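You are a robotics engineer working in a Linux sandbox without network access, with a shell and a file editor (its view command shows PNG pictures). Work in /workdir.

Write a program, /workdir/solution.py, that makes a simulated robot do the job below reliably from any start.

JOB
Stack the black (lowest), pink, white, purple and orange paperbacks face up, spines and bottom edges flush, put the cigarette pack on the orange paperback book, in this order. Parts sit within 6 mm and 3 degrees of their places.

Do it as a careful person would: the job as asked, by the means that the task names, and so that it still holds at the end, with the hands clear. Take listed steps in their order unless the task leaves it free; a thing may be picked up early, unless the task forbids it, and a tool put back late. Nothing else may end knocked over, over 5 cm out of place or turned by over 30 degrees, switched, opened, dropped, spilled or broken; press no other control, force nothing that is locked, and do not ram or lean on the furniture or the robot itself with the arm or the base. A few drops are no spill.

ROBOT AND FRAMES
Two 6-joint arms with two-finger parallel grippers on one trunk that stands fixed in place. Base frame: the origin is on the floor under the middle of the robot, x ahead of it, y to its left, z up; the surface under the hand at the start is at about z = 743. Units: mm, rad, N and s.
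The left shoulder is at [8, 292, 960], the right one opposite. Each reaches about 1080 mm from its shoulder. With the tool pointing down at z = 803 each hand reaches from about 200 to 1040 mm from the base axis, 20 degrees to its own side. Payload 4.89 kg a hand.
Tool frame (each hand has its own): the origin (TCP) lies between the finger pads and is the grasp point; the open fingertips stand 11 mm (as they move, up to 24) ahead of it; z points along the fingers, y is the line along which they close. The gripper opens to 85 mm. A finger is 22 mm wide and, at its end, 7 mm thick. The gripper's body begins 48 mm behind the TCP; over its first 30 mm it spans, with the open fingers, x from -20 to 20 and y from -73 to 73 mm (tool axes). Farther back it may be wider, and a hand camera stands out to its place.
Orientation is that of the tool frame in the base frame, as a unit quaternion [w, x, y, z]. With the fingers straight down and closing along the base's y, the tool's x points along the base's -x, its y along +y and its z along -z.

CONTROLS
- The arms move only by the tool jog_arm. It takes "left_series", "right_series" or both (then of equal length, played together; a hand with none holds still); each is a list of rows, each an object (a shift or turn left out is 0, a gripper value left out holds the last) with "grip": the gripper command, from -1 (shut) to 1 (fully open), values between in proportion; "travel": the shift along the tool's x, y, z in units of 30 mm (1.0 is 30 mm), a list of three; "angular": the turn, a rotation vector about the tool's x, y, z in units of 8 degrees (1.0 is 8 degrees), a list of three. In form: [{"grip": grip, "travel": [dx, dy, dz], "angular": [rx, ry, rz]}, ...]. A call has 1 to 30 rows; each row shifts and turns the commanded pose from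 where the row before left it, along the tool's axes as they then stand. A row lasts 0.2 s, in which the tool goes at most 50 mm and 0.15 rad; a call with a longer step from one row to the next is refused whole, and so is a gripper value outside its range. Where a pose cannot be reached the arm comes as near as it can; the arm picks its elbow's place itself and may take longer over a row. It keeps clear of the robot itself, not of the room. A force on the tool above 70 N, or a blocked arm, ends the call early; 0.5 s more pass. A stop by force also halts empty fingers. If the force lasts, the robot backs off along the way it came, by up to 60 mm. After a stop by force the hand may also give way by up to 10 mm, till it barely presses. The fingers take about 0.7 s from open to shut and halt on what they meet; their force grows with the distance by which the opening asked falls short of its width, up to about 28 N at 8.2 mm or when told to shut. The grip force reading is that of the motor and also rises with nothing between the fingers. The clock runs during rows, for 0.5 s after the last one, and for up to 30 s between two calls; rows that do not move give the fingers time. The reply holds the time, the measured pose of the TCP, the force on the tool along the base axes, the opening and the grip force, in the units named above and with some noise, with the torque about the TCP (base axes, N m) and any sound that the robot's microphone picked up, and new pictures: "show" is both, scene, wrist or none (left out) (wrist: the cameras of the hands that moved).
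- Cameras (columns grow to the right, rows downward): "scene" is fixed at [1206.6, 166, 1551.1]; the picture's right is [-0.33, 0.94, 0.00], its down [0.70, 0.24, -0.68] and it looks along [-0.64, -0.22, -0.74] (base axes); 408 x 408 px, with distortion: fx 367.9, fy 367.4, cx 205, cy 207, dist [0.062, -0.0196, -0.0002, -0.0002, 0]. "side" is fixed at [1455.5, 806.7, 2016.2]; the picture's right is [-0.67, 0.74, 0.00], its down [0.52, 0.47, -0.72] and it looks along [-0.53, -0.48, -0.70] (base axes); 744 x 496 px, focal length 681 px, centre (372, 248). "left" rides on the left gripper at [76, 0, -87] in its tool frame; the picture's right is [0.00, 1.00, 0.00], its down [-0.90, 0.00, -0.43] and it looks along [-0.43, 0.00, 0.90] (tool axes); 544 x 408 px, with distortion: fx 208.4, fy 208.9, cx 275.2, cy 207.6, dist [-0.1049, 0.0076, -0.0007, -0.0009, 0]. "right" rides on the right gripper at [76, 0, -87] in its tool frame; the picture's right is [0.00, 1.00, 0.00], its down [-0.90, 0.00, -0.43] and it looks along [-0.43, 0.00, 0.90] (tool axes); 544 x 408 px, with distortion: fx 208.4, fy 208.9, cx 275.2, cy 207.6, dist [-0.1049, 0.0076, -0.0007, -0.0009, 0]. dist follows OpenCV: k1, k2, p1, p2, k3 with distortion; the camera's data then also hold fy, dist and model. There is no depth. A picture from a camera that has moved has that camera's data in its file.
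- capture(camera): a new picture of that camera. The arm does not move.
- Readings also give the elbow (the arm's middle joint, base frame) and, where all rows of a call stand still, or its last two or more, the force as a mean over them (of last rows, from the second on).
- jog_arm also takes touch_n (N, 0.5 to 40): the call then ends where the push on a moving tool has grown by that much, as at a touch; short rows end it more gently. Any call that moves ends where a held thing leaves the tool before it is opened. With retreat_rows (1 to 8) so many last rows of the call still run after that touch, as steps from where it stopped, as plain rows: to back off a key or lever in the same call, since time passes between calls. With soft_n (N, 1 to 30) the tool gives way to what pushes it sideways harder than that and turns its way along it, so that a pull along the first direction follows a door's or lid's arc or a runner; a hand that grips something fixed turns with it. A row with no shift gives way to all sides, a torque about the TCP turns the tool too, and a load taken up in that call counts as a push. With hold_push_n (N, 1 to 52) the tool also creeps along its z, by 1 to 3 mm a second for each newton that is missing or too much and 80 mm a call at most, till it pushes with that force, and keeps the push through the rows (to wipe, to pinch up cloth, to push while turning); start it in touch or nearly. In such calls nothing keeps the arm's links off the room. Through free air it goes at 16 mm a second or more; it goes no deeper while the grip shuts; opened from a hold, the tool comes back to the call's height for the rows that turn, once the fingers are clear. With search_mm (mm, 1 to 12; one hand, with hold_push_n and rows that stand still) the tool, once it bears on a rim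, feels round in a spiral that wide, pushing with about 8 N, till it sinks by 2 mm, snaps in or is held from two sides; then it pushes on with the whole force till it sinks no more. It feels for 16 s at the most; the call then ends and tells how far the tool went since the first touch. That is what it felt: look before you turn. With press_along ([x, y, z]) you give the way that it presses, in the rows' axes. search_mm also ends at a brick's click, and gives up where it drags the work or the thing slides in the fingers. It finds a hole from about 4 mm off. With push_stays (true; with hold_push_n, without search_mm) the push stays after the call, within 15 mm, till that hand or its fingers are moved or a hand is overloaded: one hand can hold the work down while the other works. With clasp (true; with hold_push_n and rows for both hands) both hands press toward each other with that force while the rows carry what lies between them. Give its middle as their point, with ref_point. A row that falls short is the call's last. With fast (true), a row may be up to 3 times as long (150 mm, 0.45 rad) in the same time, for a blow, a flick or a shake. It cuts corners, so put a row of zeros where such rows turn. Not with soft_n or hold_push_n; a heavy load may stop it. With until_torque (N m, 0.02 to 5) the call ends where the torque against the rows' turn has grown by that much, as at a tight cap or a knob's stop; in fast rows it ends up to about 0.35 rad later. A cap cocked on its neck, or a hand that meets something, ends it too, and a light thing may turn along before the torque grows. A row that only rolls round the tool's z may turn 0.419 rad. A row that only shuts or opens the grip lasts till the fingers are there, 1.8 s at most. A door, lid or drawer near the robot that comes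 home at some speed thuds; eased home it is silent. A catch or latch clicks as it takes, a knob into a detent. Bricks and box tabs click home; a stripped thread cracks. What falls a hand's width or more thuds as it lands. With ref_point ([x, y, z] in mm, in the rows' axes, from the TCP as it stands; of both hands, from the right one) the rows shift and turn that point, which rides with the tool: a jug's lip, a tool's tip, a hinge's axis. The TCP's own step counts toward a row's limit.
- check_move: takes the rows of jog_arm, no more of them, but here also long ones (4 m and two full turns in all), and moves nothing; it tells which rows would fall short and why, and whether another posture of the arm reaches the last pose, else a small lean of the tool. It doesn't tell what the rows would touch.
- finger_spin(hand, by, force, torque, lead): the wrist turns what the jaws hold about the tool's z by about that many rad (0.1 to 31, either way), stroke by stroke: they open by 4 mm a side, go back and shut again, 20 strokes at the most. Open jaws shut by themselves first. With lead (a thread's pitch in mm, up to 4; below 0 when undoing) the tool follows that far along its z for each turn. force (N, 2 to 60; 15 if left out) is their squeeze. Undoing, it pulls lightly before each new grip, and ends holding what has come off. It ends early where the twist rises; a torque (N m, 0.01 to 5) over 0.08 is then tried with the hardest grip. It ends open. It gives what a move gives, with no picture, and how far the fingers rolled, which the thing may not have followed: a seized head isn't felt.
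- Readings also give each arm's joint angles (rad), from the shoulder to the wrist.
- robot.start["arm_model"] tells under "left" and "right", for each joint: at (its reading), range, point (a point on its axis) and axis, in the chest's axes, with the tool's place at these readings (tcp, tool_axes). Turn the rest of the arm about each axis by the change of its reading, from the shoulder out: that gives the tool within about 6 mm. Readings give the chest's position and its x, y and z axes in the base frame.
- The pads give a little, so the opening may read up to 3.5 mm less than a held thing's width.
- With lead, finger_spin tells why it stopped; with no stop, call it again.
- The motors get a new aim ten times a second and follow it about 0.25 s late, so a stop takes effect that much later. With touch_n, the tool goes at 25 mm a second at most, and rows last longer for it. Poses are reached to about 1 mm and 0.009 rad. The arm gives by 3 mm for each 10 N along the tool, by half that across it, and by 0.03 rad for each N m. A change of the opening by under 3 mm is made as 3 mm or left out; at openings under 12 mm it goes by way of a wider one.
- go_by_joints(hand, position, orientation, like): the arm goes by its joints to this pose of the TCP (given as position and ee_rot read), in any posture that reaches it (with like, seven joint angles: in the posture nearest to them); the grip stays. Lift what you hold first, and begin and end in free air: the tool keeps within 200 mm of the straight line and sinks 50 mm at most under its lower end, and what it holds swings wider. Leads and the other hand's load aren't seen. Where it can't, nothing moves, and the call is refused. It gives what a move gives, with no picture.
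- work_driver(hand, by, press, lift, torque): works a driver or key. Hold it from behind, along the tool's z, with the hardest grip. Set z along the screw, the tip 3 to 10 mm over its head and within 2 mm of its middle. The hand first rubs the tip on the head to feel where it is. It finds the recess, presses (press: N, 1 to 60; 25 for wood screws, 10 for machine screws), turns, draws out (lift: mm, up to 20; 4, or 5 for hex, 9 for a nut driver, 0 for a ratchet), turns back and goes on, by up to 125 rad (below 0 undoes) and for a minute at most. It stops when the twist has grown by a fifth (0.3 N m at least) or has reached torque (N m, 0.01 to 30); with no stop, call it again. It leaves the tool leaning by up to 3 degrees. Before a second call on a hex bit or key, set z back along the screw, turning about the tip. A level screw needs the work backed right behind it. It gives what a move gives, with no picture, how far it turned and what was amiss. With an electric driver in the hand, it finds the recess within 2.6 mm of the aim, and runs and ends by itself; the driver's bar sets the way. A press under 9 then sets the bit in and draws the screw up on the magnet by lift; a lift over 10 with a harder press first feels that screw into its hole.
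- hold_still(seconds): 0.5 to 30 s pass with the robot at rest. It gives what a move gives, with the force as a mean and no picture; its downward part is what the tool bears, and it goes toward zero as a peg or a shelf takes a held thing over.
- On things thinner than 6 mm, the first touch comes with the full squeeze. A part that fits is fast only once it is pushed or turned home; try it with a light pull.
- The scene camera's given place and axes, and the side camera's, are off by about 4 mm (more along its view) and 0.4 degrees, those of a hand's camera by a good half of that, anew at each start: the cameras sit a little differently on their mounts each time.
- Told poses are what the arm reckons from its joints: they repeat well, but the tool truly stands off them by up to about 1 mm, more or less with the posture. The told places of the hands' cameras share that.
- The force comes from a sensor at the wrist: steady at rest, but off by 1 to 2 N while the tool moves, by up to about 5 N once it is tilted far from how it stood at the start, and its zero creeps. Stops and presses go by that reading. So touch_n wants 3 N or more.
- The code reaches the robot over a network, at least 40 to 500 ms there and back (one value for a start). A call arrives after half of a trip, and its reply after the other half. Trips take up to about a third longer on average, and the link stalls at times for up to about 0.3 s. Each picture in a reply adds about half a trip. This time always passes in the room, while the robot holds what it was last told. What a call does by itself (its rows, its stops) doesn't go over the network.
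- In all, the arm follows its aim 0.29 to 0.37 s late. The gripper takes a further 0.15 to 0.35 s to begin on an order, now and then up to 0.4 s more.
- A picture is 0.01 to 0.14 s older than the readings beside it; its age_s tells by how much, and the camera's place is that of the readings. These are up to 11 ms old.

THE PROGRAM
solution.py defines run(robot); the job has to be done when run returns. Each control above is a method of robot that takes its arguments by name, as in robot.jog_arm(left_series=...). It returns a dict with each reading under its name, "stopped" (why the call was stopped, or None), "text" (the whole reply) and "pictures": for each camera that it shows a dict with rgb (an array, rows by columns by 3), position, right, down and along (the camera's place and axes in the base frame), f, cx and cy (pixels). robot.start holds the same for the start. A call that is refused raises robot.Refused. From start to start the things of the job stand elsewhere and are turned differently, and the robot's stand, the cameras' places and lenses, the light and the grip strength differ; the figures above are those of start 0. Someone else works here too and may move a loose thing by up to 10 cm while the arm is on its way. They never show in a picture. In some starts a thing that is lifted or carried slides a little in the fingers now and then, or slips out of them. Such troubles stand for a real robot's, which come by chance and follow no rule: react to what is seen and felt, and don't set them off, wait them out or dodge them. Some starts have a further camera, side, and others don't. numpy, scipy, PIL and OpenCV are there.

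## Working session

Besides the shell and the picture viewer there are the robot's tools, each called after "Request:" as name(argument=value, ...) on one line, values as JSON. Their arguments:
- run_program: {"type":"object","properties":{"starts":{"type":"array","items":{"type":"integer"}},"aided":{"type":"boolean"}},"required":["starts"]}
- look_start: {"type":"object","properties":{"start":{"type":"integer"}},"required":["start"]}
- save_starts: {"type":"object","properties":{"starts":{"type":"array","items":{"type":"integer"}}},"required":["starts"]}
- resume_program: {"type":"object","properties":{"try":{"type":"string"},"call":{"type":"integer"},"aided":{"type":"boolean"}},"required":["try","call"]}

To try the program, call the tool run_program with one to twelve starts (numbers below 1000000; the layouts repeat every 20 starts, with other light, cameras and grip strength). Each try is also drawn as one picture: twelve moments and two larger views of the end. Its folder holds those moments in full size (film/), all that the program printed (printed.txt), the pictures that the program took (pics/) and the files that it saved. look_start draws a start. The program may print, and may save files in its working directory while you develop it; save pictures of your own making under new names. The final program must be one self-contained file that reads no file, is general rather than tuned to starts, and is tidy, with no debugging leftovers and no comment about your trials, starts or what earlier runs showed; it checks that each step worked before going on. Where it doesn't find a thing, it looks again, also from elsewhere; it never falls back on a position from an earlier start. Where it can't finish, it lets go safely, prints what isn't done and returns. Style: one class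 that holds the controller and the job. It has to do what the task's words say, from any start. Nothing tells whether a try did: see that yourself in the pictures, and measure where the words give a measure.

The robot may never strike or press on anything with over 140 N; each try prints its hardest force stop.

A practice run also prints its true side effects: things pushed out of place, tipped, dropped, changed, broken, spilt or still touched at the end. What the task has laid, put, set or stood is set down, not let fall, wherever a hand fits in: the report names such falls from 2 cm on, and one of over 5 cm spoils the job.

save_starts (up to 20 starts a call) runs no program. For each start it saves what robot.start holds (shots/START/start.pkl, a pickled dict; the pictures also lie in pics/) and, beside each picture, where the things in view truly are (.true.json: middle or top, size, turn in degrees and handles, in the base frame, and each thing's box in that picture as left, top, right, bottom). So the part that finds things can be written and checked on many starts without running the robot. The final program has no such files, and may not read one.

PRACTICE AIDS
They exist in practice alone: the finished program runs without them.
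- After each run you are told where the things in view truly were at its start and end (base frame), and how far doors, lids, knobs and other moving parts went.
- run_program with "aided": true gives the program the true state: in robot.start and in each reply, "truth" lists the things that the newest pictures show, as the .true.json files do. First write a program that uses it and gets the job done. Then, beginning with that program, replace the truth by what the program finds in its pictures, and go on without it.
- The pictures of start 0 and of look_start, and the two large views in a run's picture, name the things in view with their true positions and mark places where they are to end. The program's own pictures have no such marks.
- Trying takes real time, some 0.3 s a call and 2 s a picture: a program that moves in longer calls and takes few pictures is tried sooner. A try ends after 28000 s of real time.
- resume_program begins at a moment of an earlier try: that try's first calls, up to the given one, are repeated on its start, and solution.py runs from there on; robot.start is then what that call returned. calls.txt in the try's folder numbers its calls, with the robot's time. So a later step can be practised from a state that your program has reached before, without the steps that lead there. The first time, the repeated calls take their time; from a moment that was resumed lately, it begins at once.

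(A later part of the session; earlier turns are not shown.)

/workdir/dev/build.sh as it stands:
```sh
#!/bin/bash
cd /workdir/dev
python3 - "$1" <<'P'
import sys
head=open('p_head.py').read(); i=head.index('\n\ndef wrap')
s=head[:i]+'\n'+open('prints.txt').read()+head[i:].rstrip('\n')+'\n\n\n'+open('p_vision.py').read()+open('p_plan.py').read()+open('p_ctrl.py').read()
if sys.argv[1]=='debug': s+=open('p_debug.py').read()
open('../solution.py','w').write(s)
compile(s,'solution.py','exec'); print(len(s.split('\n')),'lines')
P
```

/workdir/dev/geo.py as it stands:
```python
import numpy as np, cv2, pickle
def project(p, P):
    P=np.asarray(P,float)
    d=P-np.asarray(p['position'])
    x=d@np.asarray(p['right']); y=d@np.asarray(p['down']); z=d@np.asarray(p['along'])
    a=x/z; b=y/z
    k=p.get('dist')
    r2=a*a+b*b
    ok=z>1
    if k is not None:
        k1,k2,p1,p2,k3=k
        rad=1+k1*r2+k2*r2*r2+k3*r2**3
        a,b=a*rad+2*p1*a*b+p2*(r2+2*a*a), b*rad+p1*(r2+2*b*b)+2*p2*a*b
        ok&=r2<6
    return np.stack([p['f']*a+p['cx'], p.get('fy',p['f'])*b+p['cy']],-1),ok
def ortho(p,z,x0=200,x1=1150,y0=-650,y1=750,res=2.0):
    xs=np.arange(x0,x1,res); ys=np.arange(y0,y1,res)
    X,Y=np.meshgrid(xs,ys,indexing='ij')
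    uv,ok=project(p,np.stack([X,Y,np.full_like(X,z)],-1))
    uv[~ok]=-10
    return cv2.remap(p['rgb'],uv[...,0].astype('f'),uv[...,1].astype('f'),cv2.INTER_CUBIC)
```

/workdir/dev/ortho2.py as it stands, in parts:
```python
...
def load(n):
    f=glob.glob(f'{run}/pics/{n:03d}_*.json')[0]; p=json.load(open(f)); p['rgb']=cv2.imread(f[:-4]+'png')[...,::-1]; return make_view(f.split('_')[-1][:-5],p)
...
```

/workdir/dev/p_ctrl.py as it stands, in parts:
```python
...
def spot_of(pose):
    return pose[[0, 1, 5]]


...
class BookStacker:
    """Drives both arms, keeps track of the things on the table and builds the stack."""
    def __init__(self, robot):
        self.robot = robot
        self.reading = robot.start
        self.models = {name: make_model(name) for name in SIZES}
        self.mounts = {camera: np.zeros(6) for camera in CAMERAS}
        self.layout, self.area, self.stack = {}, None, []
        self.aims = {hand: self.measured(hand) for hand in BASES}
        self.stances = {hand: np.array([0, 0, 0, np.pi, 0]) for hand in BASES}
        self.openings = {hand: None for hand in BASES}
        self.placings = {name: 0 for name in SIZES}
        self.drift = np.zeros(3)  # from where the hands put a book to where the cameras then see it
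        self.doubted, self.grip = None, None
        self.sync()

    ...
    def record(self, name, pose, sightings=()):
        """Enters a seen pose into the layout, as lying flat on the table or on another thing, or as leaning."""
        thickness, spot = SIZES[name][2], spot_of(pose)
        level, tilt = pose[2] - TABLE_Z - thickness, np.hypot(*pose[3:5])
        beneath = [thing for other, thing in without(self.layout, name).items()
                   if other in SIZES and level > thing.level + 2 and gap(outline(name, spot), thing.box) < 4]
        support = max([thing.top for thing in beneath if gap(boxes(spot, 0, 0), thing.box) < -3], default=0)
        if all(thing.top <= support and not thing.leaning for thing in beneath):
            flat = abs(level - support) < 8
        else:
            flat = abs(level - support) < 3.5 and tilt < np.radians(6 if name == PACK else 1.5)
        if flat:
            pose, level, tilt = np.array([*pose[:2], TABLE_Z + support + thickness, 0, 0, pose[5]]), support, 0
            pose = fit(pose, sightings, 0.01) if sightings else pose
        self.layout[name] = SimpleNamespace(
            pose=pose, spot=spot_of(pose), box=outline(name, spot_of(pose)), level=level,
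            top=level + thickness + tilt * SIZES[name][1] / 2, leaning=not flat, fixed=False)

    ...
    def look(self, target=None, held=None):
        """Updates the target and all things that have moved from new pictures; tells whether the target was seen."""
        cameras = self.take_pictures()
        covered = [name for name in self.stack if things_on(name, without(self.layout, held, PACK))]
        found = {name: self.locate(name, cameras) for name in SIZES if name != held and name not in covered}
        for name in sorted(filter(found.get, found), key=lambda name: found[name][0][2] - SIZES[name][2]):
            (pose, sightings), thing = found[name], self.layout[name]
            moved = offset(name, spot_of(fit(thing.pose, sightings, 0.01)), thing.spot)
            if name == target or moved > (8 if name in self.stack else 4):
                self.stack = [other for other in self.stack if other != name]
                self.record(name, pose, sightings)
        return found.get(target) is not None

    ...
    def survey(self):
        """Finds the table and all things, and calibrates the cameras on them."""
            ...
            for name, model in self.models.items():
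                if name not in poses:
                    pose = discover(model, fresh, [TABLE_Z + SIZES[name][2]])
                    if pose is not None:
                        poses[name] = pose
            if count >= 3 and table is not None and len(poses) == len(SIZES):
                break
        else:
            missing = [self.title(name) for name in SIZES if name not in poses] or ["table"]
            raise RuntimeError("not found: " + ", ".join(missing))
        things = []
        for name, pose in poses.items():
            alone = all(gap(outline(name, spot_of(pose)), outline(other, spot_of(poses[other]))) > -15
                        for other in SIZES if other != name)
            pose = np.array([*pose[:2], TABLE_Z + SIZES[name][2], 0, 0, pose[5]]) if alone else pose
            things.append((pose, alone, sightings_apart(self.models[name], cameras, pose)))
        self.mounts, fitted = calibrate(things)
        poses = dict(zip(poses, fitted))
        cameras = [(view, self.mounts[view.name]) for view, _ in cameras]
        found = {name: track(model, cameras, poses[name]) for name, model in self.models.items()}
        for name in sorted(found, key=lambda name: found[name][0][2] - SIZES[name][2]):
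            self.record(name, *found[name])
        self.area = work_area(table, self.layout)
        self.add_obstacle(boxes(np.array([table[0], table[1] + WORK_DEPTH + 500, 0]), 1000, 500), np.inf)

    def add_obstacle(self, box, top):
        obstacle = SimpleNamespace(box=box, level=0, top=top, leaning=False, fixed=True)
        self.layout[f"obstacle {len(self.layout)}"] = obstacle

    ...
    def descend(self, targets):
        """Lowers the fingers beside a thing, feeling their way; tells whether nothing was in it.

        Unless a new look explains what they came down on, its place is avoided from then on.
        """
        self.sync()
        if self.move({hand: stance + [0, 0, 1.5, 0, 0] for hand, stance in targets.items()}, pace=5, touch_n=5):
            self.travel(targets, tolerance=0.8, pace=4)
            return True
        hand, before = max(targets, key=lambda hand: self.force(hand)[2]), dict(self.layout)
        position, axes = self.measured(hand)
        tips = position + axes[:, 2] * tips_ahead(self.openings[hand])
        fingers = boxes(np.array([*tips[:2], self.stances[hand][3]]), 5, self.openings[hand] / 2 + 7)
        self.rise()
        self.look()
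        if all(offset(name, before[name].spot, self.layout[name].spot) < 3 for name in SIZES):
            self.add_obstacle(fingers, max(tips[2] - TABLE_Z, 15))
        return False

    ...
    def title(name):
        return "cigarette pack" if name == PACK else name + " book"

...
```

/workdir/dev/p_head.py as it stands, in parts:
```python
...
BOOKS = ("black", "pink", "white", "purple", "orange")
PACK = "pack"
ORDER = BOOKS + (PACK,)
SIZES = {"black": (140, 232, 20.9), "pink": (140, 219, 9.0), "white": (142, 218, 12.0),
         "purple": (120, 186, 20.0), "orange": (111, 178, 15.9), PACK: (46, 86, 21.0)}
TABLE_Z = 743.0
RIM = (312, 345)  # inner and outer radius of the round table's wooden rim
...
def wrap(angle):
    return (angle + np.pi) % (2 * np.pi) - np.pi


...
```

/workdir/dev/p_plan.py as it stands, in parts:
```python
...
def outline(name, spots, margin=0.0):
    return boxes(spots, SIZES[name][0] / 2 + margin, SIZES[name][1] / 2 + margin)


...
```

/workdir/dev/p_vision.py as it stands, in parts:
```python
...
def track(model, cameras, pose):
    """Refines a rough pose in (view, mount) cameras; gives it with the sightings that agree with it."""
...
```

View /workdir/runs/035_start608/film.png

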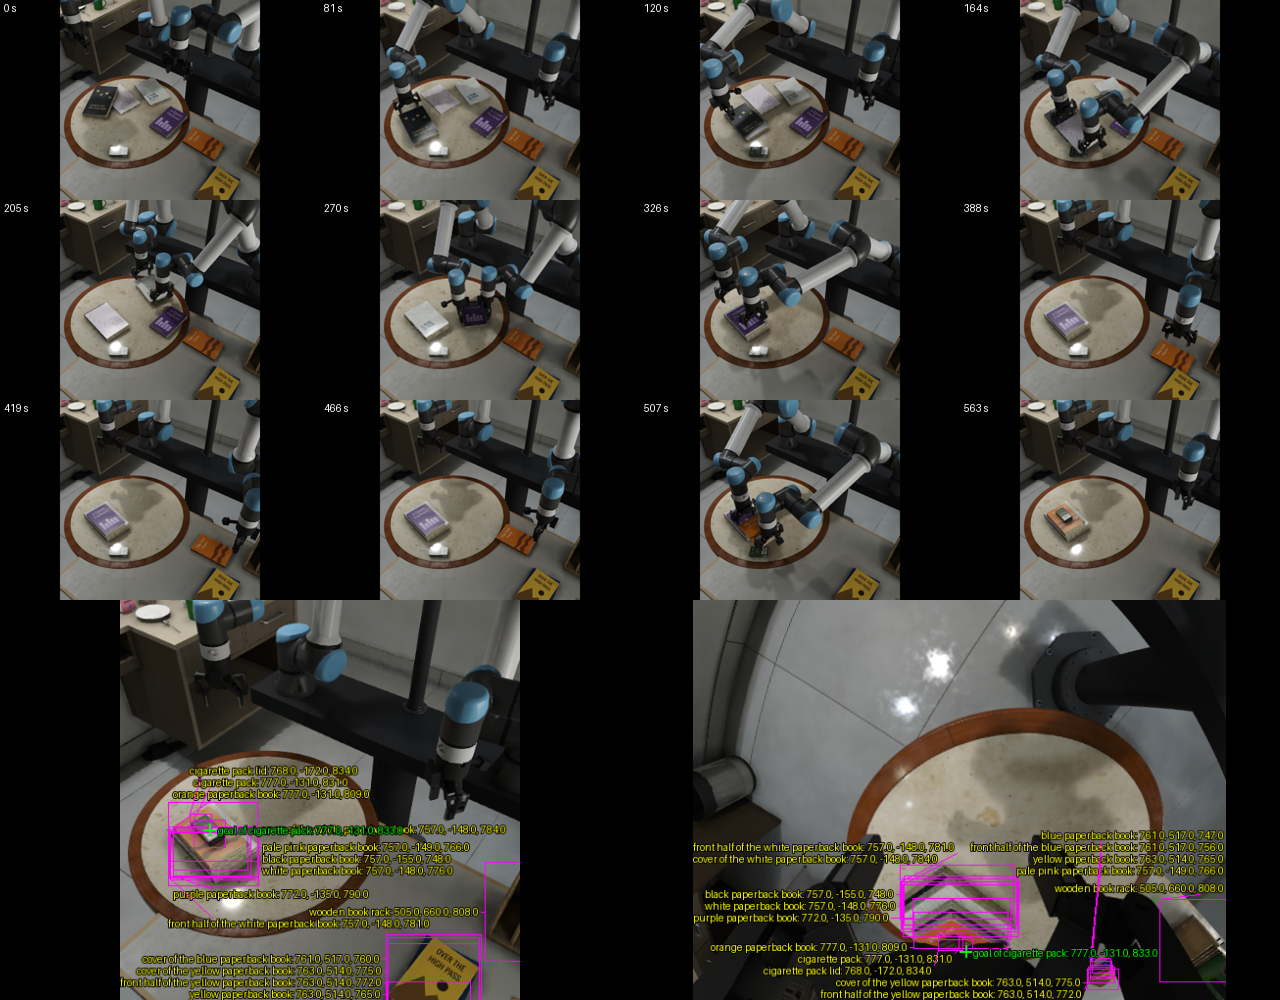

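```bash
cd /workdir/runs/035_start608; awk '$2>325 && $2<480' calls.txt | tr '\n' ';' | cut -c1-3000; echo; ls pics | grep scene | grep png | tr '\n' ' '
```

```text
167 325.3 s jog_arm;168 325.4 s capture;169 325.6 s capture;170 325.9 s capture;171 334.7 s jog_arm;172 334.8 s capture;173 335.2 s capture;174 335.4 s capture;175 339.9 s jog_arm;176 342.3 s jog_arm;177 344.5 s jog_arm;178 344.6 s capture;179 344.9 s capture;180 345.1 s capture;181 352.5 s jog_arm;182 352.7 s capture;183 352.9 s capture;184 353.1 s capture;185 357.4 s jog_arm;186 359.9 s jog_arm;187 361.1 s jog_arm;188 365.1 s jog_arm;189 366.5 s jog_arm;190 368.9 s jog_arm;191 369.0 s capture;192 369.2 s capture;193 369.5 s capture;194 374.2 s jog_arm;195 374.4 s capture;196 374.6 s capture;197 374.8 s capture;198 377.8 s jog_arm;199 379.4 s jog_arm;200 381.4 s jog_arm;201 381.6 s capture;202 381.8 s capture;203 382.0 s capture;204 386.9 s jog_arm;205 387.1 s capture;206 387.3 s capture;207 387.6 s capture;208 390.3 s jog_arm;209 391.5 s jog_arm;210 392.7 s jog_arm;211 392.8 s capture;212 393.0 s capture;213 396.4 s jog_arm;214 398.2 s jog_arm;215 400.4 s jog_arm;216 402.7 s jog_arm;217 403.9 s jog_arm;218 404.0 s capture;219 404.2 s capture;220 404.5 s capture;221 409.5 s jog_arm;222 409.6 s capture;223 409.9 s capture;224 410.1 s capture;225 414.3 s jog_arm;226 416.4 s jog_arm;227 418.6 s jog_arm;228 418.8 s capture;229 419.0 s capture;230 419.2 s capture;231 427.2 s jog_arm;232 427.4 s capture;233 427.6 s capture;234 427.9 s capture;235 430.5 s jog_arm;236 430.6 s capture;237 430.9 s capture;238 434.3 s jog_arm;239 436.1 s jog_arm;240 438.2 s jog_arm;241 440.4 s jog_arm;242 441.6 s jog_arm;243 441.7 s capture;244 441.9 s capture;245 442.2 s capture;246 449.5 s jog_arm;247 449.7 s capture;248 449.9 s capture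;249 450.1 s capture;250 454.5 s jog_arm;251 457.0 s jog_arm;252 458.2 s jog_arm;253 461.6 s jog_arm;254 463.0 s jog_arm;255 465.4 s jog_arm;256 465.5 s capture;257 465.7 s capture;258 465.9 s capture;259 476.1 s jog_arm;260 476.2 s capture;261 476.4 s capture;262 476.7 s capture;263 479.3 s jog_arm;

000_scene.png 004_scene.png 009_scene.png 013_scene.png 019_scene.png 030_scene.png 035_scene.png 047_scene.png 052_scene.png 058_scene.png 072_scene.png 079_scene.png 091_scene.png 095_scene.png 107_scene.png 114_scene.png 127_scene.png 131_scene.png 143_scene.png 156_scene.png 160_scene.png 171_scene.png 177_scene.png 189_scene.png 193_scene.png 199_scene.png 203_scene.png 212_scene.png 216_scene.png 222_scene.png 226_scene.png 239_scene.png 243_scene.png 249_scene.png 253_scene.png 264_scene.png 268_scene.png 277_scene.png 281_scene.png 294_scene.png 302_scene.png 313_scene.png 318_scene.png 337_scene.png 
```

```bash
cd /workdir/runs/035_start608; python3 - <<'P'
import cv2,numpy as np
ns=[171,177,189,193,199,203,212,216,222,226,239,243]
t=[]
for n in ns:
    im=cv2.imread(f'pics/{n:03d}_scene.png')[200:408,200:408]; im=cv2.resize(im,None,fx=1.55,fy=1.55,interpolation=cv2.INTER_CUBIC)
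    cv2.putText(im,str(n),(5,20),0,.7,(0,255,0),2); t.append(im)
cv2.imwrite('/tmp/m608.png',np.vstack([np.hstack(t[i:i+4]) for i in (0,4,8)]))
P
```

```text
(no output)
```

View /tmp/m608.png

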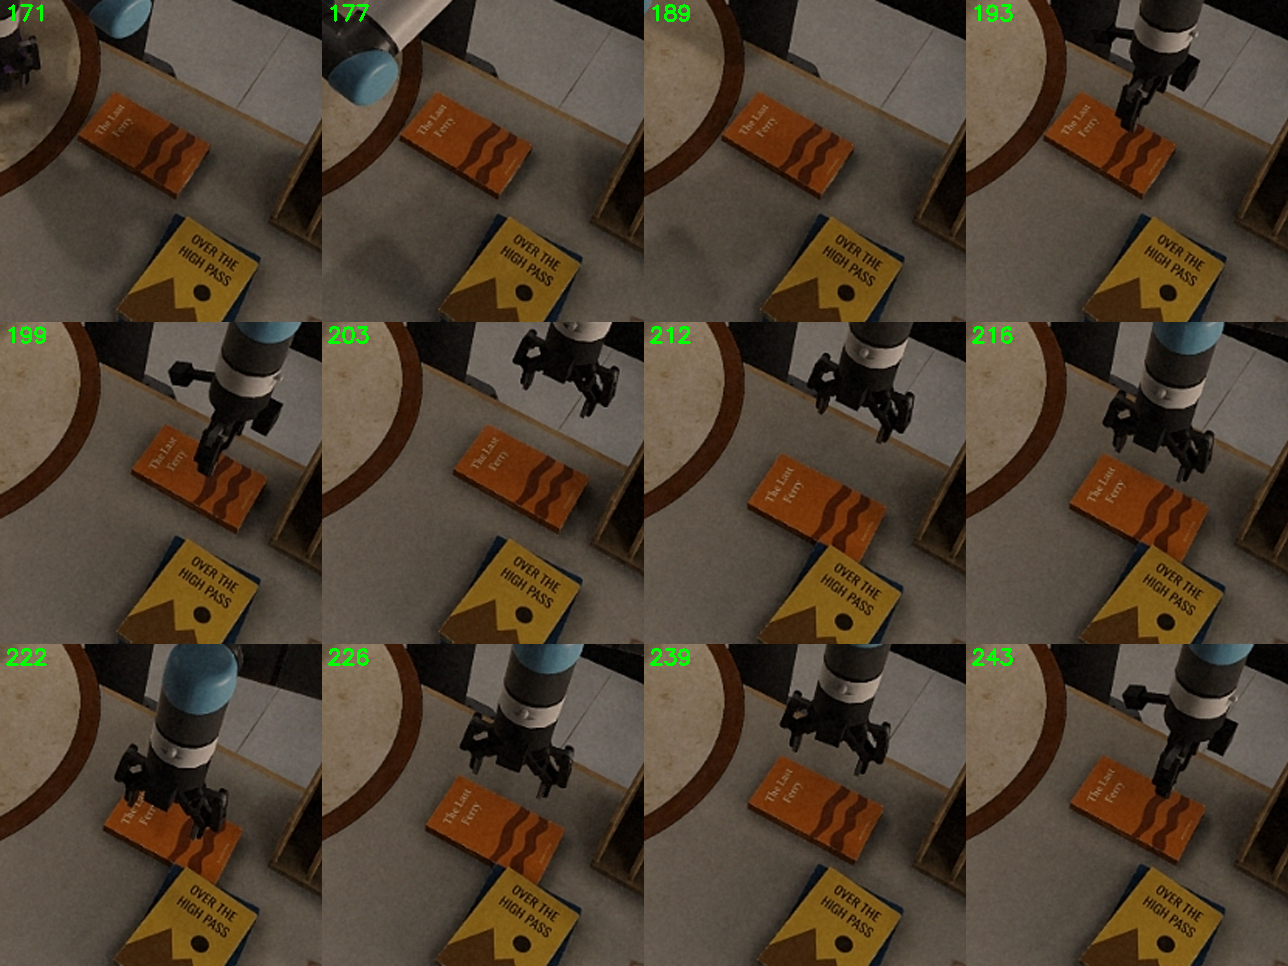

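```bash
cd /workdir/dev; cat mktpl2.py; echo ------; cat pack_tpl.py; echo ------; cat mktpl.py | head -50; echo; ls ../shots | tr '\n' ' '; ls ../shots/0 ../shots/0/pics; python3 - <<'P'
import json,glob,pickle,numpy as np
L=pickle.load(open('layouts.pkl','rb'))
for i in range(20):
    seen={}
    for f in glob.glob(f'../shots/{i}/**/*.true.json',recursive=True):
        d=json.load(open(f)); d=d if isinstance(d,list) else d.get('things',d)
        for t in d:
            if t['name'] in('yellow paperback book','blue paperback book'): seen[t['name']]=t
    if i==0: print(seen)
    C,sp=L[i]
    print(i,C.round(),(sp['orange'][:2]-C).round(),round(np.degrees(sp['orange'][2])),[(np.array(t['middle'][:2])-C).round() for t in seen.values()])
P
```

```text
import pickle,numpy as np,cv2
SZ={'black paperback book':(140,232),'pale pink paperback book':(140,219),'white paperback book':(142,218),'purple paperback book':(120,186),'orange paperback book':(111,178),'cigarette pack':(46,90)}
RES=.5;M=12
R=pickle.load(open('dev/rect.pkl','rb')); out={}
def feat(im,s):
    g=np.log(im.astype('f').mean(2)+12)
    return cv2.GaussianBlur(g,(0,0),s)-cv2.GaussianBlur(g,(0,0),s*2+6)
for n,ims in R.items():
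    h,w=ims[0][1].shape; inner=np.zeros((h,w),'u1'); k=int((M+(5 if 'book' in n else 1))/RES); inner[k:-k,k:-k]=1
    ref=feat(ims[3][0],2); refs=[feat(ims[3][0],s) for s in (8,4,1.5)]
    for it in range(2):
        Hs=[]
        for im,m in ims:
            r=cv2.matchTemplate(feat(im,2),refs[2][k+10:-k-10,k+10:-k-10],cv2.TM_CCOEFF_NORMED); _,_,_,l=cv2.minMaxLoc(r)
            H=np.eye(3,dtype='f'); H[0,2]=l[0]-k-10; H[1,2]=l[1]-k-10
            A=H[:2].copy()
            for s,rf in zip((4,1.5),refs[1:]):
                msk=cv2.warpAffine(inner,A,(w,h))&cv2.erode(m.astype('u1'),np.ones((25,25)))
                cc,A=cv2.findTransformECC(rf,feat(im,s),A,cv2.MOTION_AFFINE,(3,60,1e-5),msk,1)
            H[:2]=A; Hs.append((H,cc))
        good=[i for i,(H,cc) in enumerate(Hs) if cc>0.6]
        Hm=np.mean([Hs[i][0] for i in good],0); stack=[]
        for i in good:
            H=Hs[i][0]@np.linalg.inv(Hm)
            wi=cv2.warpAffine(ims[i][0].astype('f'),H[:2],(w,h),flags=cv2.WARP_INVERSE_MAP|cv2.INTER_CUBIC,borderMode=cv2.BORDER_REPLICATE)
            stack.append(wi)
        stack=np.array(stack); lg=np.log(stack.clip(1)+5); med=np.median(lg,0)
        for _ in range(2):
            nn=[]
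            for x in lg:
                d=x-med; wgt=inner.astype('f')[...,None]+1e-3
                nn.append(x-cv2.GaussianBlur(d*wgt,(0,0),14)/cv2.GaussianBlur(wgt,(0,0),14)[...,None])
            med=np.median(nn,0)
        mas=(np.exp(med)-5).clip(0,255); refs=[feat(mas,s) for s in (8,4,1.5)]
    out[n]=mas
    # edges
    W,L=SZ[n]; res=[]
    for ax,half in ((1,W/2),(0,L/2)):
        g=np.log(mas+10); d=np.linalg.norm(np.gradient(g,axis=ax),axis=2)
        for part in (0,1):
            N=d.shape[1-ax]; sl=slice(k+10,N//2) if part==0 else slice(N//2,N-k-10)
            pr=(d[sl] if ax==1 else d[:,sl]).mean(1-ax); e=[]
            for c0 in (M/RES-.5,len(pr)-M/RES-.5):
                i0=int(c0)-7; i=i0+np.argmax(pr[i0:i0+16]); a,b,c=pr[i-1:i+2]; e.append(round(float((i+0.5*(a-c)/(a-2*b+c)-c0)*RES),2))
            res.append(e)
    print(n,len(good),np.round([c for _,c in Hs],2).min(),'left/right (top, bottom part)',res[:2],'top/bottom (left, right part)',res[2:])
pickle.dump(out,open('dev/master.pkl','wb'))
ims=[]
for n,m in out.items():
    c=np.zeros((520,m.shape[1],3),'u1'); c[:m.shape[0]]=(m*1.3).clip(0,255); W,L=SZ[n]
    for x in (M/RES,(M+W)/RES-1):
        for y in (M/RES,(M+L)/RES-1): cv2.circle(c,(int(x),int(y)),1,(255,0,0),-1)
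    ims.append(c)
cv2.imwrite('dev/m.png',np.hstack(ims)[:,:,::-1])
------
"""Turns the averaged covers into the compact ink maps of the program."""
import pickle,numpy as np,cv2,zlib,base64,json,os
from scipy.ndimage import median_filter
M=pickle.load(open('/workdir/dev/master.pkl','rb'))
N={'black':('black paperback book',140,232,140,232),'pink':('pale pink paperback book',140,219,140,219),'white':('white paperback book',142,218,142,218),'purple':('purple paperback book',120,186,120,186),'orange':('orange paperback book',111,178,111,178),'pack':('cigarette pack',46,90,46,86)}
# offsets of the thing's frame in the master: dx, dy (mm), turn (deg), scale x, scale y
ADJ=json.load(open('/workdir/dev/adj.json')) if os.path.exists('/workdir/dev/adj.json') else {}
out={}; ims=[]
for k,(n,W0,L0,W,L) in N.items():
    m=M[n].astype('f'); g=m.mean(2); dx,dy,da,sx,sy=ADJ.get(k,[0,0,0,1,1])
    nx,ny=(W+1)//2,(L+1)//2
    u=((np.arange(nx*4)+.5)/(nx*4)-.5)*W*sx; v=(.5-(np.arange(ny*4)+.5)/(ny*4))*L*sy
    U,V=np.meshgrid(u,v); a=np.radians(da); X=dx+U*np.cos(a)-V*np.sin(a); Y=dy+U*np.sin(a)+V*np.cos(a)
    g=cv2.remap(g,((X+W0/2+12)/.5-.5).astype('f'),((L0/2+12-Y)/.5-.5).astype('f'),cv2.INTER_LINEAR)
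    e=7 if k!='pack' else 3
    g=cv2.copyMakeBorder(g[e:-e,e:-e],e,e,e,e,cv2.BORDER_REPLICATE)
    s=cv2.resize(g,(nx,ny),interpolation=cv2.INTER_AREA)
    if k=='pack': ink=s-np.percentile(s,25)
    else:
        dark=k in('pink','white')
        if k in('orange','purple'):
            bg=np.full_like(s,np.median(s))
            for _ in range(3):
                w=(abs(s-bg)<9).astype('f')+1e-4; bg=cv2.GaussianBlur(s*w,(0,0),5)/cv2.GaussianBlur(w,(0,0),5)
        else:
            bg=median_filter(s,15,mode='nearest')
            for _ in range(4):
                w=(((bg-s) if dark else (s-bg))<4).astype('f')+1e-5; bg=cv2.GaussianBlur(s*w,(0,0),2.5)/cv2.GaussianBlur(w,(0,0),2.5)
        ink=(s-bg)/bg if dark else s-bg
        if dark: ink=np.minimum(ink,0)
        if k=='black': ink=np.maximum(ink,0); ink[:,:6]=0
        if k=='purple': ink=np.maximum(ink,0)
        if k!='orange': ink[:2]=ink[-2:]=0; ink[:,:2]=ink[:,-2:]=0
        if k=='pink': ink[:,:5]=0
    lo,hi=ink.min(),ink.max(); st=(hi-lo)/7.4
    q=np.round(ink/st); q[abs(ink)<st*(0.6 if k!='white' else .5)]=0; q=(q-q.min()).astype('u1')
    if k=='black': q[:17]=0; q[:60][q[:60]<2]=0; q[17:28,:10]=0; q[:,:7]=0
    out[k]=base64.b64encode(zlib.compress(q.tobytes(),9)).decode(); print(k,q.shape,q.max(),len(out[k]))
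    c=np.zeros((118,nx+2),'u1'); c[:ny,:nx]=q*30+15; ims.append(c)
cv2.imwrite('/workdir/dev/m.png',cv2.resize(np.hstack(ims),None,fx=3,fy=3,interpolation=cv2.INTER_NEAREST))
s='# The print on each top face: grey levels on a 2 mm grid, one byte a cell, deflated.\nPRINTS = {\n'
for k,v in out.items():
    s+=f'    "{k}": (\n'+''.join(f'        "{v[i:i+108]}"\n' for i in range(0,len(v),108))+'    ),\n'
open('/workdir/dev/prints.txt','w').write(s+'}\n')
------
import sys,glob,pickle,numpy as np,cv2
sys.path.insert(0,'/workdir/dev')
from geo import project
SZ={'black paperback book':(140,232,20.6,5),'pale pink paperback book':(140,219,8.7,2),'white paperback book':(142,218,11.7,3),'purple paperback book':(120,186,19.7,5),'orange paperback book':(111,178,15.6,4),'cigarette pack':(46,90,21,10.5)}
RES=0.5; M=12
out={}
for n,(W,L,T,zc) in SZ.items():
    ims=[]
    for f in sorted(glob.glob('runs/009_*/data.pkl')):
        for d in pickle.load(open(f,'rb')):
            if d['tag']!=n: continue
            t=[x for x in d['truth'] if x['name']==n]
            if not t or t[0]['tilt']>0: continue
            t=t[0]; a=np.radians(t['yaw']); ex=np.array([np.cos(a),np.sin(a),0]); ey=np.array([-np.sin(a),np.cos(a),0])
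            c=np.array([*t['centre'][:2],743+T])+(ey*6 if 'pack' in n else 0)
            us=(np.arange(int((W+2*M)/RES))+.5)*RES-W/2-M; vs=L/2+M-(np.arange(int((L+2*M)/RES))+.5)*RES
            P=c+us[None,:,None]*ex+vs[:,None,None]*ey
            uv,ok=project(d['pic'],P); uv=uv.astype('f')
            im=cv2.remap(d['pic']['rgb'],uv[...,0],uv[...,1],cv2.INTER_CUBIC)
            m=(uv[...,1]>1)&((uv[...,1]<232)|((abs(uv[...,0]-275)<55)&(uv[...,1]<325)))&(uv[...,0]>1)&(uv[...,0]<542)
            ims.append((im,m))
    out[n]=ims; print(n,len(ims))
pickle.dump(out,open('dev/rect.pkl','wb'))
rows=[]
for n,ims in out.items():
    r=[cv2.resize((im*m[...,None]).astype('u1'),(120,180),interpolation=cv2.INTER_AREA) for im,m in ims[:12]]
    r+=[r[0]*0]*(12-len(r)); rows.append(np.hstack(r))
cv2.imwrite('dev/m.png',np.vstack(rows)[:,:,::-1])

0 1 10 11 12 13 14 15 16 17 18 19 2 3 4 5 6 7 8 9 ../shots/0:
pics
start.pkl

../shots/0/pics:
000_left.json
000_left.png
000_left.true.json
000_right.json
000_right.png
000_right.true.json
000_scene.json
000_scene.png
000_scene.true.json
000_side.json
000_side.png
000_side.true.json
{}
0 [ 632. -204.] [ -3. 421.] 67 []
1 [588. -56.] [-63. 447.] -87 []
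2 [684. -48.] [-104.  461.] -144 []
3 [628.  -8.] [-47. 405.] 126 []
4 [ 636. -156.] [-33. 451.] 72 []
5 [688. -56.] [-29. 448.] 83 []
6 [784.  -8.] [ 26. 441.] -6 []
7 [680.  -8.] [ -7. 424.] -145 []
8 [ 636. -108.] [-68. 451.] 179 []
9 [ 736. -160.] [-81. 479.] 168 []
10 [ 632. -104.] [-117.  466.] -90 []
11 [ 636. -156.] [-115.  469.] 29 []
12 [ 632. -156.] [-103.  471.] -17 []
13 [ 784. -104.] [-30. 452.] -102 []
14 [ 688. -156.] [-40. 449.] 88 []
15 [736. -56.] [-61. 421.] 172 []
16 [ 584. -156.] [-93. 464.] -85 []
17 [ 640. -108.] [ -6. 418.] -92 []
18 [636. -52.] [  8. 446.] -67 []
19 [588.  -8.] [  6. 451.] 71 []
```

```bash
cd /workdir/dev; python3 - <<'P'
import json,glob,pickle,numpy as np
d=json.load(open('../shots/0/pics/000_side.true.json')); print(type(d), str(d)[:700])
for f in glob.glob('../shots/*/pics/*.true.json'):
    s=open(f).read()
    if '"yellow paperback book"' in s: print(f.split('/')[2]+':'+f.split('_')[-1][:5],end=' ')
P
cat geo.py; ls ../runs | tr '\n' ' ' | cut -c1-1500; ls ../runs/035_start608/pics | head -12; cat ../runs/035_start608/pics/002_left.json
```

```text
<class 'dict'> {'time_s': 0.0, 'things': [{'name': 'black paperback book', 'centre': [627.0, -433.0, 755.0], 'size': [140.0, 232.0, 10.0], 'yaw': 99.0, 'tilt': 3, 'foot_top_z': [743.0, 768.0], 'box': [195, 196, 287, 248]}, {'name': 'pale pink paperback book', 'centre': [563.0, -343.0, 745.0], 'size': [140.0, 219.0, 4.0], 'yaw': 149.0, 'tilt': 0, 'foot_top_z': [743.0, 747.0], 'box': [258, 229, 315, 250]}, {'name': 'white paperback book', 'centre': [448.0, -193.0, 746.0], 'size': [142.0, 218.0, 6.0], 'yaw': 167.0, 'tilt': 0, 'foot_top_z': [743.0, 749.0], 'box': [306, 210, 392, 255]}, {'name': 'purple paperback book', 'centre': [605.0, 34.0, 748.0], 'size': [120.0, 186.0, 10.0],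 'yaw': 92.0, 'tilt': 0, 'foot_
import numpy as np, cv2, pickle
def project(p, P):
    P=np.asarray(P,float)
    d=P-np.asarray(p['position'])
    x=d@np.asarray(p['right']); y=d@np.asarray(p['down']); z=d@np.asarray(p['along'])
    a=x/z; b=y/z
    k=p.get('dist')
    r2=a*a+b*b
    ok=z>1
    if k is not None:
        k1,k2,p1,p2,k3=k
        rad=1+k1*r2+k2*r2*r2+k3*r2**3
        a,b=a*rad+2*p1*a*b+p2*(r2+2*a*a), b*rad+p1*(r2+2*b*b)+2*p2*a*b
        ok&=r2<6
    return np.stack([p['f']*a+p['cx'], p.get('fy',p['f'])*b+p['cy']],-1),ok
def ortho(p,z,x0=200,x1=1150,y0=-650,y1=750,res=2.0):
    xs=np.arange(x0,x1,res); ys=np.arange(y0,y1,res)
    X,Y=np.meshgrid(xs,ys,indexing='ij')
    uv,ok=project(p,np.stack([X,Y,np.full_like(X,z)],-1))
    uv[~ok]=-10
    return cv2.remap(p['rgb'],uv[...,0].astype('f'),uv[...,1].astype('f'),cv2.INTER_CUBIC)
002_start4 003_start4 004_start4 005_start19 006_start19 007_start4 008_start4 009_start0 009_start117 009_start21 009_start43 009_start65 009_start88 010_start4 011_start19 012_start19 013_start0 013_start19 013_start4 014_start201 014_start202 014_start203 014_start205 014_start206 014_start207 014_start213 014_start214 015_start203 016_start201 016_start203 016_start205 016_start206 016_start207 016_start209 016_start213 016_start214 017_start226 017_start228 017_start230 017_start231 017_start232 017_start233 017_start235 017_start236 017_start237 017_start238 018_start226 018_start233 018_start235 019_start230 019_start236 020_start230 021_start300 021_start301 021_start302 021_start303 021_start304 021_start305 021_start306 021_start307 021_start308 021_start309 022_start310 022_start311 022_start312 022_start313 022_start314 022_start315 022_start316 022_start317 022_start318 022_start319 023_start313 024_start313 025_start313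 026_start301 026_start303 026_start305 026_start307 026_start310 026_start316 026_start317 027_start307 027_start310 027_start317 027_start318 027_start319 028_start442 028_start444 028_start446 028_start447 028_start449 028_start451 028_start453 028_start454 028_start455 028_start458 029_start318 029_start451 029_start458 030_start500 030_start501 030_start503 030_start505 030_start508 030_start510 030_start512 030_start516 030_start517 030_start519 031_start502 031_start504 031_start506 031_start507 031_start509 031_start511 031_start513 031_st
000_left.json
000_left.png
000_right.json
000_right.png
000_scene.json
000_scene.png
000_side.json
000_side.png
002_left.json
002_left.png
003_right.json
003_right.png
{"position": [484.2, 249.5, 1136.9], "right": [-0.0018, 1.0, -0.0001], "down": [0.903, 0.0016, 0.4296], "along": [0.4296, 0.0007, -0.903], "f": 208.4, "cx": 275.2, "cy": 207.6, "fy": 208.9, "dist": [-0.1049, 0.0076, -0.0007, -0.0009, 0], "model": "radial", "age_s": 0.033}
```

```bash
cd /workdir/dev; python3 - <<'P'
import json,glob,pickle,numpy as np
L=pickle.load(open('layouts.pkl','rb'))
for f in sorted(glob.glob('../shots/*/pics/*.true.json')):
    for t in json.load(open(f))['things']:
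        if any(k in t['name'] for k in('yellow','blue','rack')) or t['name']=='book': print(f[9:],t['name'],t.get('centre'),t.get('size'),t.get('yaw'),t.get('foot_top_z'))
P
python3 - <<'P'
import json,glob,pickle,numpy as np,cv2,sys
sys.path.insert(0,'/workdir/dev')
from geo import project
L=pickle.load(open('/workdir/dev/layouts.pkl','rb'))
def load(f):
    p=json.load(open(f[:-4]+'.json')); p['rgb']=cv2.imread(f)[:,:,::-1]; return p
rows=[]
for d in ['035_start608','034_start606','035_start619','035_start600','034_start613']:
    C=L[int(d[-3:])%20][0]; Y=np.round((C-[32,-4])/50)*50+[152,612]
    r=[]
    for f in sorted(glob.glob(f'/workdir/runs/{d}/pics/0*.png'))[4:13]:
        p=load(f); u,v=np.meshgrid(np.arange(-140,140,2.),np.arange(140,-140,-2.))
        uv,ok=project(p,np.dstack([Y[0]+u,Y[1]+v,0*u+776])); uv[~ok]=-10
        im=cv2.remap(p['rgb'],uv[...,0].astype('f'),uv[...,1].astype('f'),cv2.INTER_CUBIC); im=np.ascontiguousarray(im); cv2.putText(im,f.split('/')[-1][:-4],(2,12),0,.4,(0,255,0)); r.append(im)
    rows.append(np.hstack(r))
cv2.imwrite('/tmp/y.png',np.vstack(rows)[:,:,::-1])
P
```

```text
1/pics/000_left.true.json cover of the yellow paperback book [702.0, 562.0, 775.0] None None None
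1/pics/000_left.true.json front half of the yellow paperback book [702.0, 562.0, 772.0] None None None
1/pics/000_right.true.json cover of the yellow paperback book [702.0, 562.0, 775.0] None None None
1/pics/000_right.true.json front half of the yellow paperback book [702.0, 562.0, 772.0] None None None
1/pics/000_scene.true.json cover of the yellow paperback book [702.0, 562.0, 775.0] None None None
1/pics/000_scene.true.json front half of the yellow paperback book [702.0, 562.0, 772.0] None None None
1/pics/000_side.true.json cover of the yellow paperback book [702.0, 562.0, 775.0] None None None
1/pics/000_side.true.json front half of the yellow paperback book [702.0, 562.0, 772.0] None None None
18/pics/000_left.true.json cover of the yellow paperback book [752.0, 562.0, 775.0] None None None
18/pics/000_right.true.json cover of the yellow paperback book [752.0, 562.0, 775.0] None None None
18/pics/000_scene.true.json cover of the yellow paperback book [752.0, 562.0, 775.0] None None None
18/pics/000_side.true.json cover of the yellow paperback book [752.0, 562.0, 775.0] None None None
```

View /tmp/y.png

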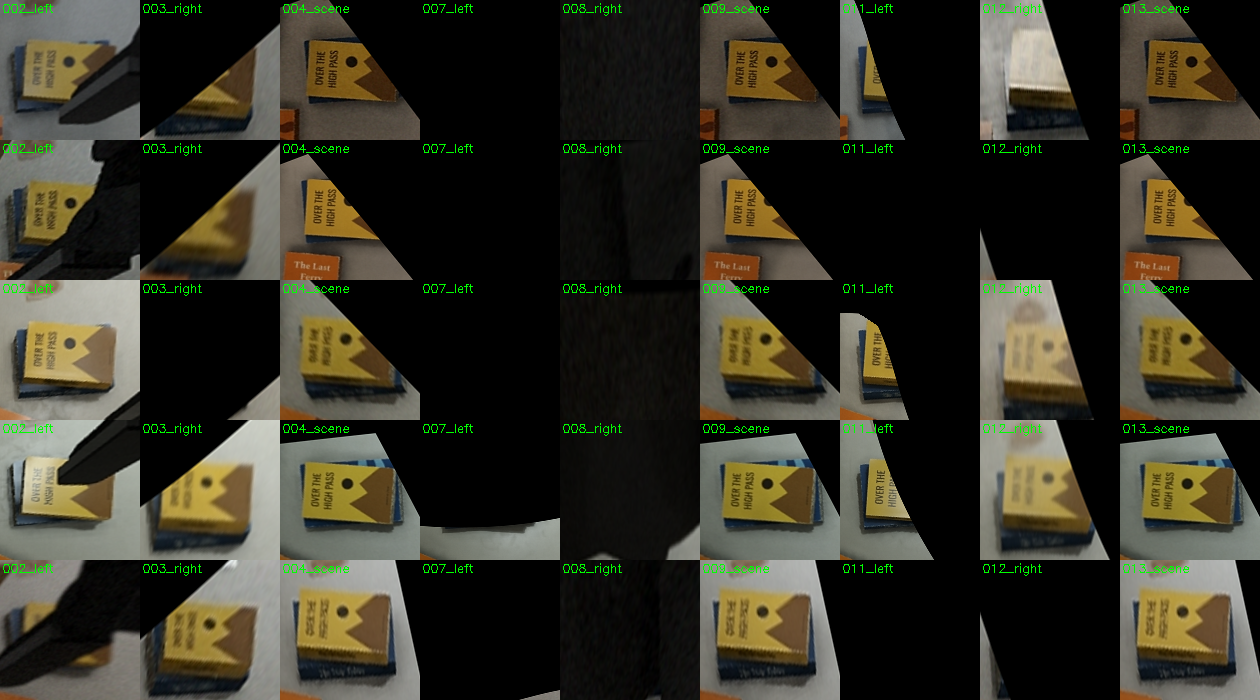

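```bash
cd /workdir/dev; cat > mkyel.py <<'P'
import json,glob,pickle,numpy as np,cv2,sys
from geo import project
L=pickle.load(open('layouts.pkl','rb'))
a=np.radians(86); ex=np.array([np.cos(a),np.sin(a),0]); ey=np.array([-np.sin(a),np.cos(a),0])
us=np.arange(-100,100)+.5; vs=130-np.arange(260)-.5
def feat(im,s):
    g=np.log(im.astype('f').mean(2)+12); return cv2.GaussianBlur(g,(0,0),s)-cv2.GaussianBlur(g,(0,0),s*2+6)
c=[]
for d in sorted(glob.glob('../runs/0[23][01245]_start*')):
    n=int(d.split('start')[1])
    if n==608: continue
    C=L[n%20][0]; Y=np.round((C-[32,-4])/50)*50+[152,612]
    P=np.array([*Y,775.5])+us[None,:,None]*ex+vs[:,None,None]*ey
    best=[]
    for f in sorted(glob.glob(d+'/pics/*_left.json'))+sorted(glob.glob(d+'/pics/000_scene.json')):
        p=json.load(open(f)); uv,ok=project(p,P[[35,35,225,225],[35,165,35,165]])
        W,H=(544,408) if 'left' in f else (408,408)
        if not(ok.all() and (uv>3).all() and (uv<[W-3,H-3]).all()): continue
        area=cv2.contourArea(uv[[0,1,3,2]].astype('f'))
        if area>4500: best.append((area,f,p))
    for area,f,p in sorted(best,key=lambda x:-x[0])[:2]:
        uv,ok=project(p,P); im=cv2.remap(cv2.imread(f[:-5]+'.png'),uv[...,0].astype('f'),uv[...,1].astype('f'),cv2.INTER_CUBIC); c.append((area,f,im))
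print(len(c))
ref=np.median([x[2] for x in c],0); inner=np.zeros((260,200),'u1'); inner[46:-46,46:-46]=1
for it in range(3):
    out=[]
    for area,f,im in c:
        A=np.eye(2,3,dtype='f')
        try:
            for s in(4,1.2): cc,A=cv2.findTransformECC(feat(ref,s),feat(im,s),A,cv2.MOTION_AFFINE,(3,50,1e-4),inner,1)
        except cv2.error: continue
        out.append((cc,A,im))
    out=sorted(out,key=lambda x:-x[0])[:30]; M=np.mean([np.vstack([o[1],[0,0,1]]) for o in out],0)
    st=[cv2.warpAffine(im.astype('f'),(np.vstack([A,[0,0,1]])@np.linalg.inv(M))[:2],(200,260),flags=cv2.WARP_INVERSE_MAP|cv2.INTER_CUBIC) for cc,A,im in out]
    ref=np.median([s*130/s[inner>0].mean(0).mean() for s in st],0); print(out[0][0],out[-1][0],M.round(3).tolist())
np.save('yellow.npy',ref)
im=cv2.resize(ref.clip(0,255).astype('u1'),None,fx=3,fy=3,interpolation=cv2.INTER_CUBIC)
for x in range(0,200,20): cv2.line(im,(x*3,0),(x*3,10),(0,0,255)); cv2.putText(im,str(x-100),(x*3,22),0,.35,(0,0,255))
for y in range(10,260,20): cv2.line(im,(0,y*3),(10,y*3),(0,0,255)); cv2.putText(im,str(130-y),(12,y*3),0,.35,(0,0,255))
cv2.imwrite('/tmp/y.png',im)
P
python3 mkyel.py
```

```text
112
0.9587550221993293 0.8880905651586317 [[0.987, 0.004, 0.293], [0.007, 0.991, -0.757], [0.0, 0.0, 1.0]]
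0.9949398306226857 0.9292292883819468 [[1.0, -0.0, 0.0], [0.002, 0.999, -0.032], [0.0, 0.0, 1.0]]
0.9953690817476961 0.932214309698131 [[0.999, 0.0, 0.077], [0.0, 0.999, 0.027], [0.0, 0.0, 1.0]]
```

View /tmp/y.png

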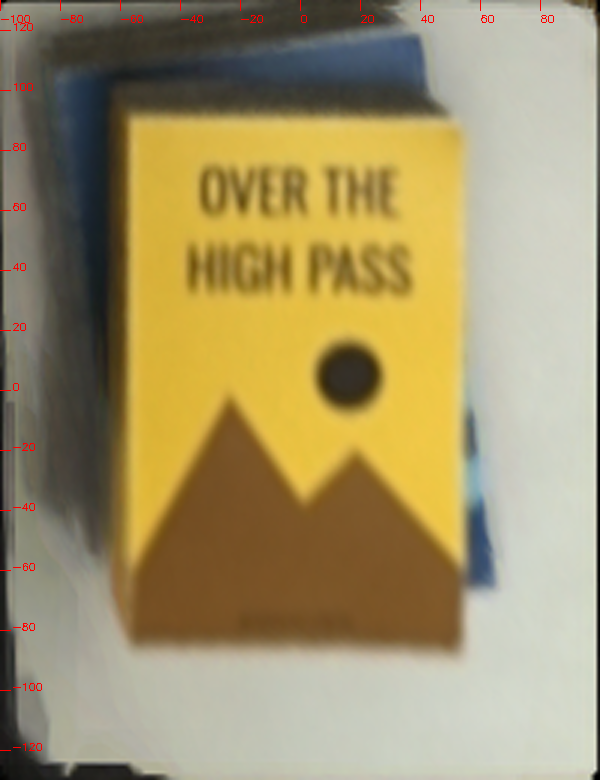

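```bash
cd /workdir/dev; cp prints.txt prints_v1.txt; cp p_ctrl.py p_ctrl_v8.py; cp p_head.py p_head_v7.py; python3 - <<'P'
import numpy as np,cv2,zlib,base64
g=np.load('yellow.npy').astype('f').mean(2)
g=g[130-92:130+86,100-57:100+55]; e=3
g=cv2.copyMakeBorder(g[e:-e,e:-e],e,e,e,e,cv2.BORDER_REPLICATE)
s=cv2.resize(g,(56,89),interpolation=cv2.INTER_AREA)
X,Y=np.meshgrid(np.arange(56),np.arange(89)); A=np.dstack([X*0+1,X,Y]).astype(float); m=s>np.percentile(s,55)
for _ in range(4):
    bg=A@np.linalg.lstsq(A[m],s[m],rcond=None)[0]; m=s>0.93*bg
r=s/bg; lo=r.min(); q=np.round((np.minimum(r,1)-lo)/(1-lo)*6)
mount=np.median(q[76:82]); q[(Y>80)]=mount; q[(Y>48)&(q<mount)&((Y>52)|(X<25))]=mount
q=q.astype('u1'); v=base64.b64encode(zlib.compress(q.tobytes(),9)).decode(); print(q.shape,len(v),mount)
cv2.imwrite('/tmp/y.png',cv2.resize(q*40,None,fx=5,fy=5,interpolation=cv2.INTER_NEAREST))
t=open('prints_v1.txt').read(); assert t.endswith('}\n')
open('prints.txt','w').write(t[:-2]+'    "yellow": (\n'+''.join(f'        "{v[i:i+108]}"\n' for i in range(0,len(v),108))+'    ),\n}\n')

s=open('p_head.py').read()
old='''ORDER = BOOKS + (PACK,)
'''
new='''ORDER = BOOKS + (PACK,)
PILE = "yellow"  # the upper of two spare books on the long table, which have to stay where they are
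'''
assert old in s; s=s.replace(old,new)
old='''PACK: (46, 86, 21.0)}
'''
new='''PACK: (46, 86, 21.0), PILE: (112, 178, 33.0)}
PILE_MARGIN = 14  # by which the lower spare book stands out
'''
assert old in s; s=s.replace(old,new)
open('p_head.py','w').write(s)

s=open('p_ctrl.py').read()
def rep(old,new):
    global s
    assert s.count(old)==1,old; s=s.replace(old,new)
rep("self.placings = {name: 0 for name in SIZES}","self.placings = {name: 0 for name in ORDER}")
rep("if other in SIZES and level >","if other in ORDER and level >")
rep("for name in SIZES if name != held","for name in ORDER if name != held")
rep('''        else:
            missing = [self.title(name) for name in SIZES if name not in poses] or ["table"]
            raise RuntimeError("not found: " + ", ".join(missing))
        things = []
''','''        missing = [self.title(name) for name in ORDER if name not in poses] + ["table"] * (table is None)
        if missing:
            raise RuntimeError("not found: " + ", ".join(missing))
        things, pile = [], poses.pop(PILE, None)
''')
rep("for other in SIZES if other != name)","for other in ORDER if other != name)")
rep("found = {name: track(model, cameras, poses[name]) for name, model in self.models.items()}","found = {name: track(self.models[name], cameras, poses[name]) for name in ORDER}")
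rep('''1000, 500), np.inf)
''','''1000, 500), np.inf)
        if pile is not None:
            pile, _ = track(self.models[PILE], cameras, np.array([*pile[:2], TABLE_Z + SIZES[PILE][2], 0, 0, pile[5]]))
            self.add_obstacle(outline(PILE, spot_of(pile), PILE_MARGIN), SIZES[PILE][2])
''')
rep("self.layout[name].spot) < 3 for name in SIZES)","self.layout[name].spot) < 3 for name in ORDER)")
open('p_ctrl.py','w').write(s)
P
grep -n "in SIZES\|len(SIZES)\|self.models" p_ctrl.py p_plan.py p_debug.py; bash build.sh final
cat > tpile.py <<'P'
import sys,glob,json,pickle,time,numpy as np,cv2
sys.path.insert(0,'/workdir'); import solution as S
from types import SimpleNamespace
L=pickle.load(open('/workdir/dev/layouts.pkl','rb'))
class Short(Exception): pass
def test(d):
    fs=[f for f in sorted(glob.glob(d+'/pics/*.png')) if not f.split('/')[-1].startswith('000')][:9]
    def capture(camera):
        if not fs: raise Short
        f=fs.pop(0); assert camera in f; p=json.load(open(f[:-4]+'.json')); p['rgb']=cv2.imread(f)[:,:,::-1]; return {'pictures':{camera:p}}
    st={h+k:v for h in S.BASES for k,v in (('_position',[500,0,1000]),('_ee_rot',[0,0,1,0]))}
    b=S.BookStacker(SimpleNamespace(start=st,capture=capture)); b.go_to_survey_stop=lambda s:None
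    C=L[int(d.split('start')[1])%20][0]; Y=np.round((C-[32,-4])/50)*50+[152,612]
    try: b.survey()
    except Short: print(d[-12:],'needs more stops',flush=True); return
    o=list(b.layout.values())[-1]; print(d[-12:],(o.box[:2]-Y).round(1),np.degrees(S.wrap(o.box[2])).round(1),flush=True)
for d in sys.argv[1:]: test(d)
P
(python3 tpile.py ../runs/034_start* > /tmp/a.txt 2>&1 & python3 tpile.py ../runs/035_start* > /tmp/b.txt 2>&1; wait); cat /tmp/a.txt /tmp/b.txt
```

```text
(89, 56) 716 2.0
p_ctrl.py:77:        self.models = {name: make_model(name) for name in SIZES}
p_ctrl.py:205:        model, thing = self.models[name], self.layout[name]
p_ctrl.py:253:            for name, model in self.models.items():
p_ctrl.py:258:            if count >= 3 and table is not None and len(poses) == len(SIZES):
p_ctrl.py:268:            things.append((pose, alone, sightings_apart(self.models[name], cameras, pose)))
p_ctrl.py:272:        found = {name: track(self.models[name], cameras, poses[name]) for name in ORDER}
p_ctrl.py:278:            pile, _ = track(self.models[PILE], cameras, np.array([*pile[:2], TABLE_Z + SIZES[PILE][2], 0, 0, pile[5]]))
p_ctrl.py:306:        seen, model = self.layout[name], self.models[name]
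p_ctrl.py:486:        pose, sightings = track(self.models[top], cameras, self.layout[top].pose)
p_ctrl.py:487:        return coverage(self.models[top], sightings) > 0.12 and offset(top, spot_of(pose), self.layout[top].spot) < 7
p_ctrl.py:491:        model, centre = self.models[grip.name], clasp_centre(goal, grip.side)
p_debug.py:58:    fhook('discover',lambda r,dt,m,*a: disc.append('%s %d'%([n for n in SIZES if job.models[n] is m][0],r is not None)))
p_debug.py:62:    hook('survey',lambda r:([P('  ',thing(n)) for n in SIZES],P('  mounts',{k:np.r_[v[:3],np.degrees(v[3:])*10] for k,v in job.mounts.items()},disc)))
p_debug.py:65:    def look_before(*a,**k): prev.update({n:job.layout[n].spot for n in SIZES}); disc.clear(); info.clear()
p_debug.py:96:        S={n:np.array([*T[TN[n]]['centre'][:2],np.radians(T[TN[n]]['yaw'])]) for n in SIZES}
1547 lines
034_start602 [-0.4  1.1] 86.0
034_start606 [-1.9 -0.2] 86.4
034_start609 [-2.4  0.1] 86.3
034_start610 [-1.8 -0.6] 86.5
034_start611 [-0.4 -0.5] 86.3
034_start612 [-2.6  1.7] 86.5
034_start613 [-14.7  13.1] 86.1
034_start615 [-2.6 -2.2] 86.4
034_start616 [-2.3  1.8] 86.3
034_start618 [ 1.7 -0.7] 85.9
035_start600 [-2.4  2.2] 86.4
035_start601 [-2.8 -1.4] 86.5
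035_start603 [-3.6 -1.1] 86.3
035_start604 [-2.  -0.9] 86.2
035_start605 [-1.3  1.3] 86.1
035_start607 [-3.2 -1.4] 86.2
035_start608 [-2.2 -0.3] 86.1
035_start614 [-1.7 -1.1] 86.2
035_start617 [-2.7  0.9] 86.4
035_start619 [-3.3 -2.1] 86.3
```

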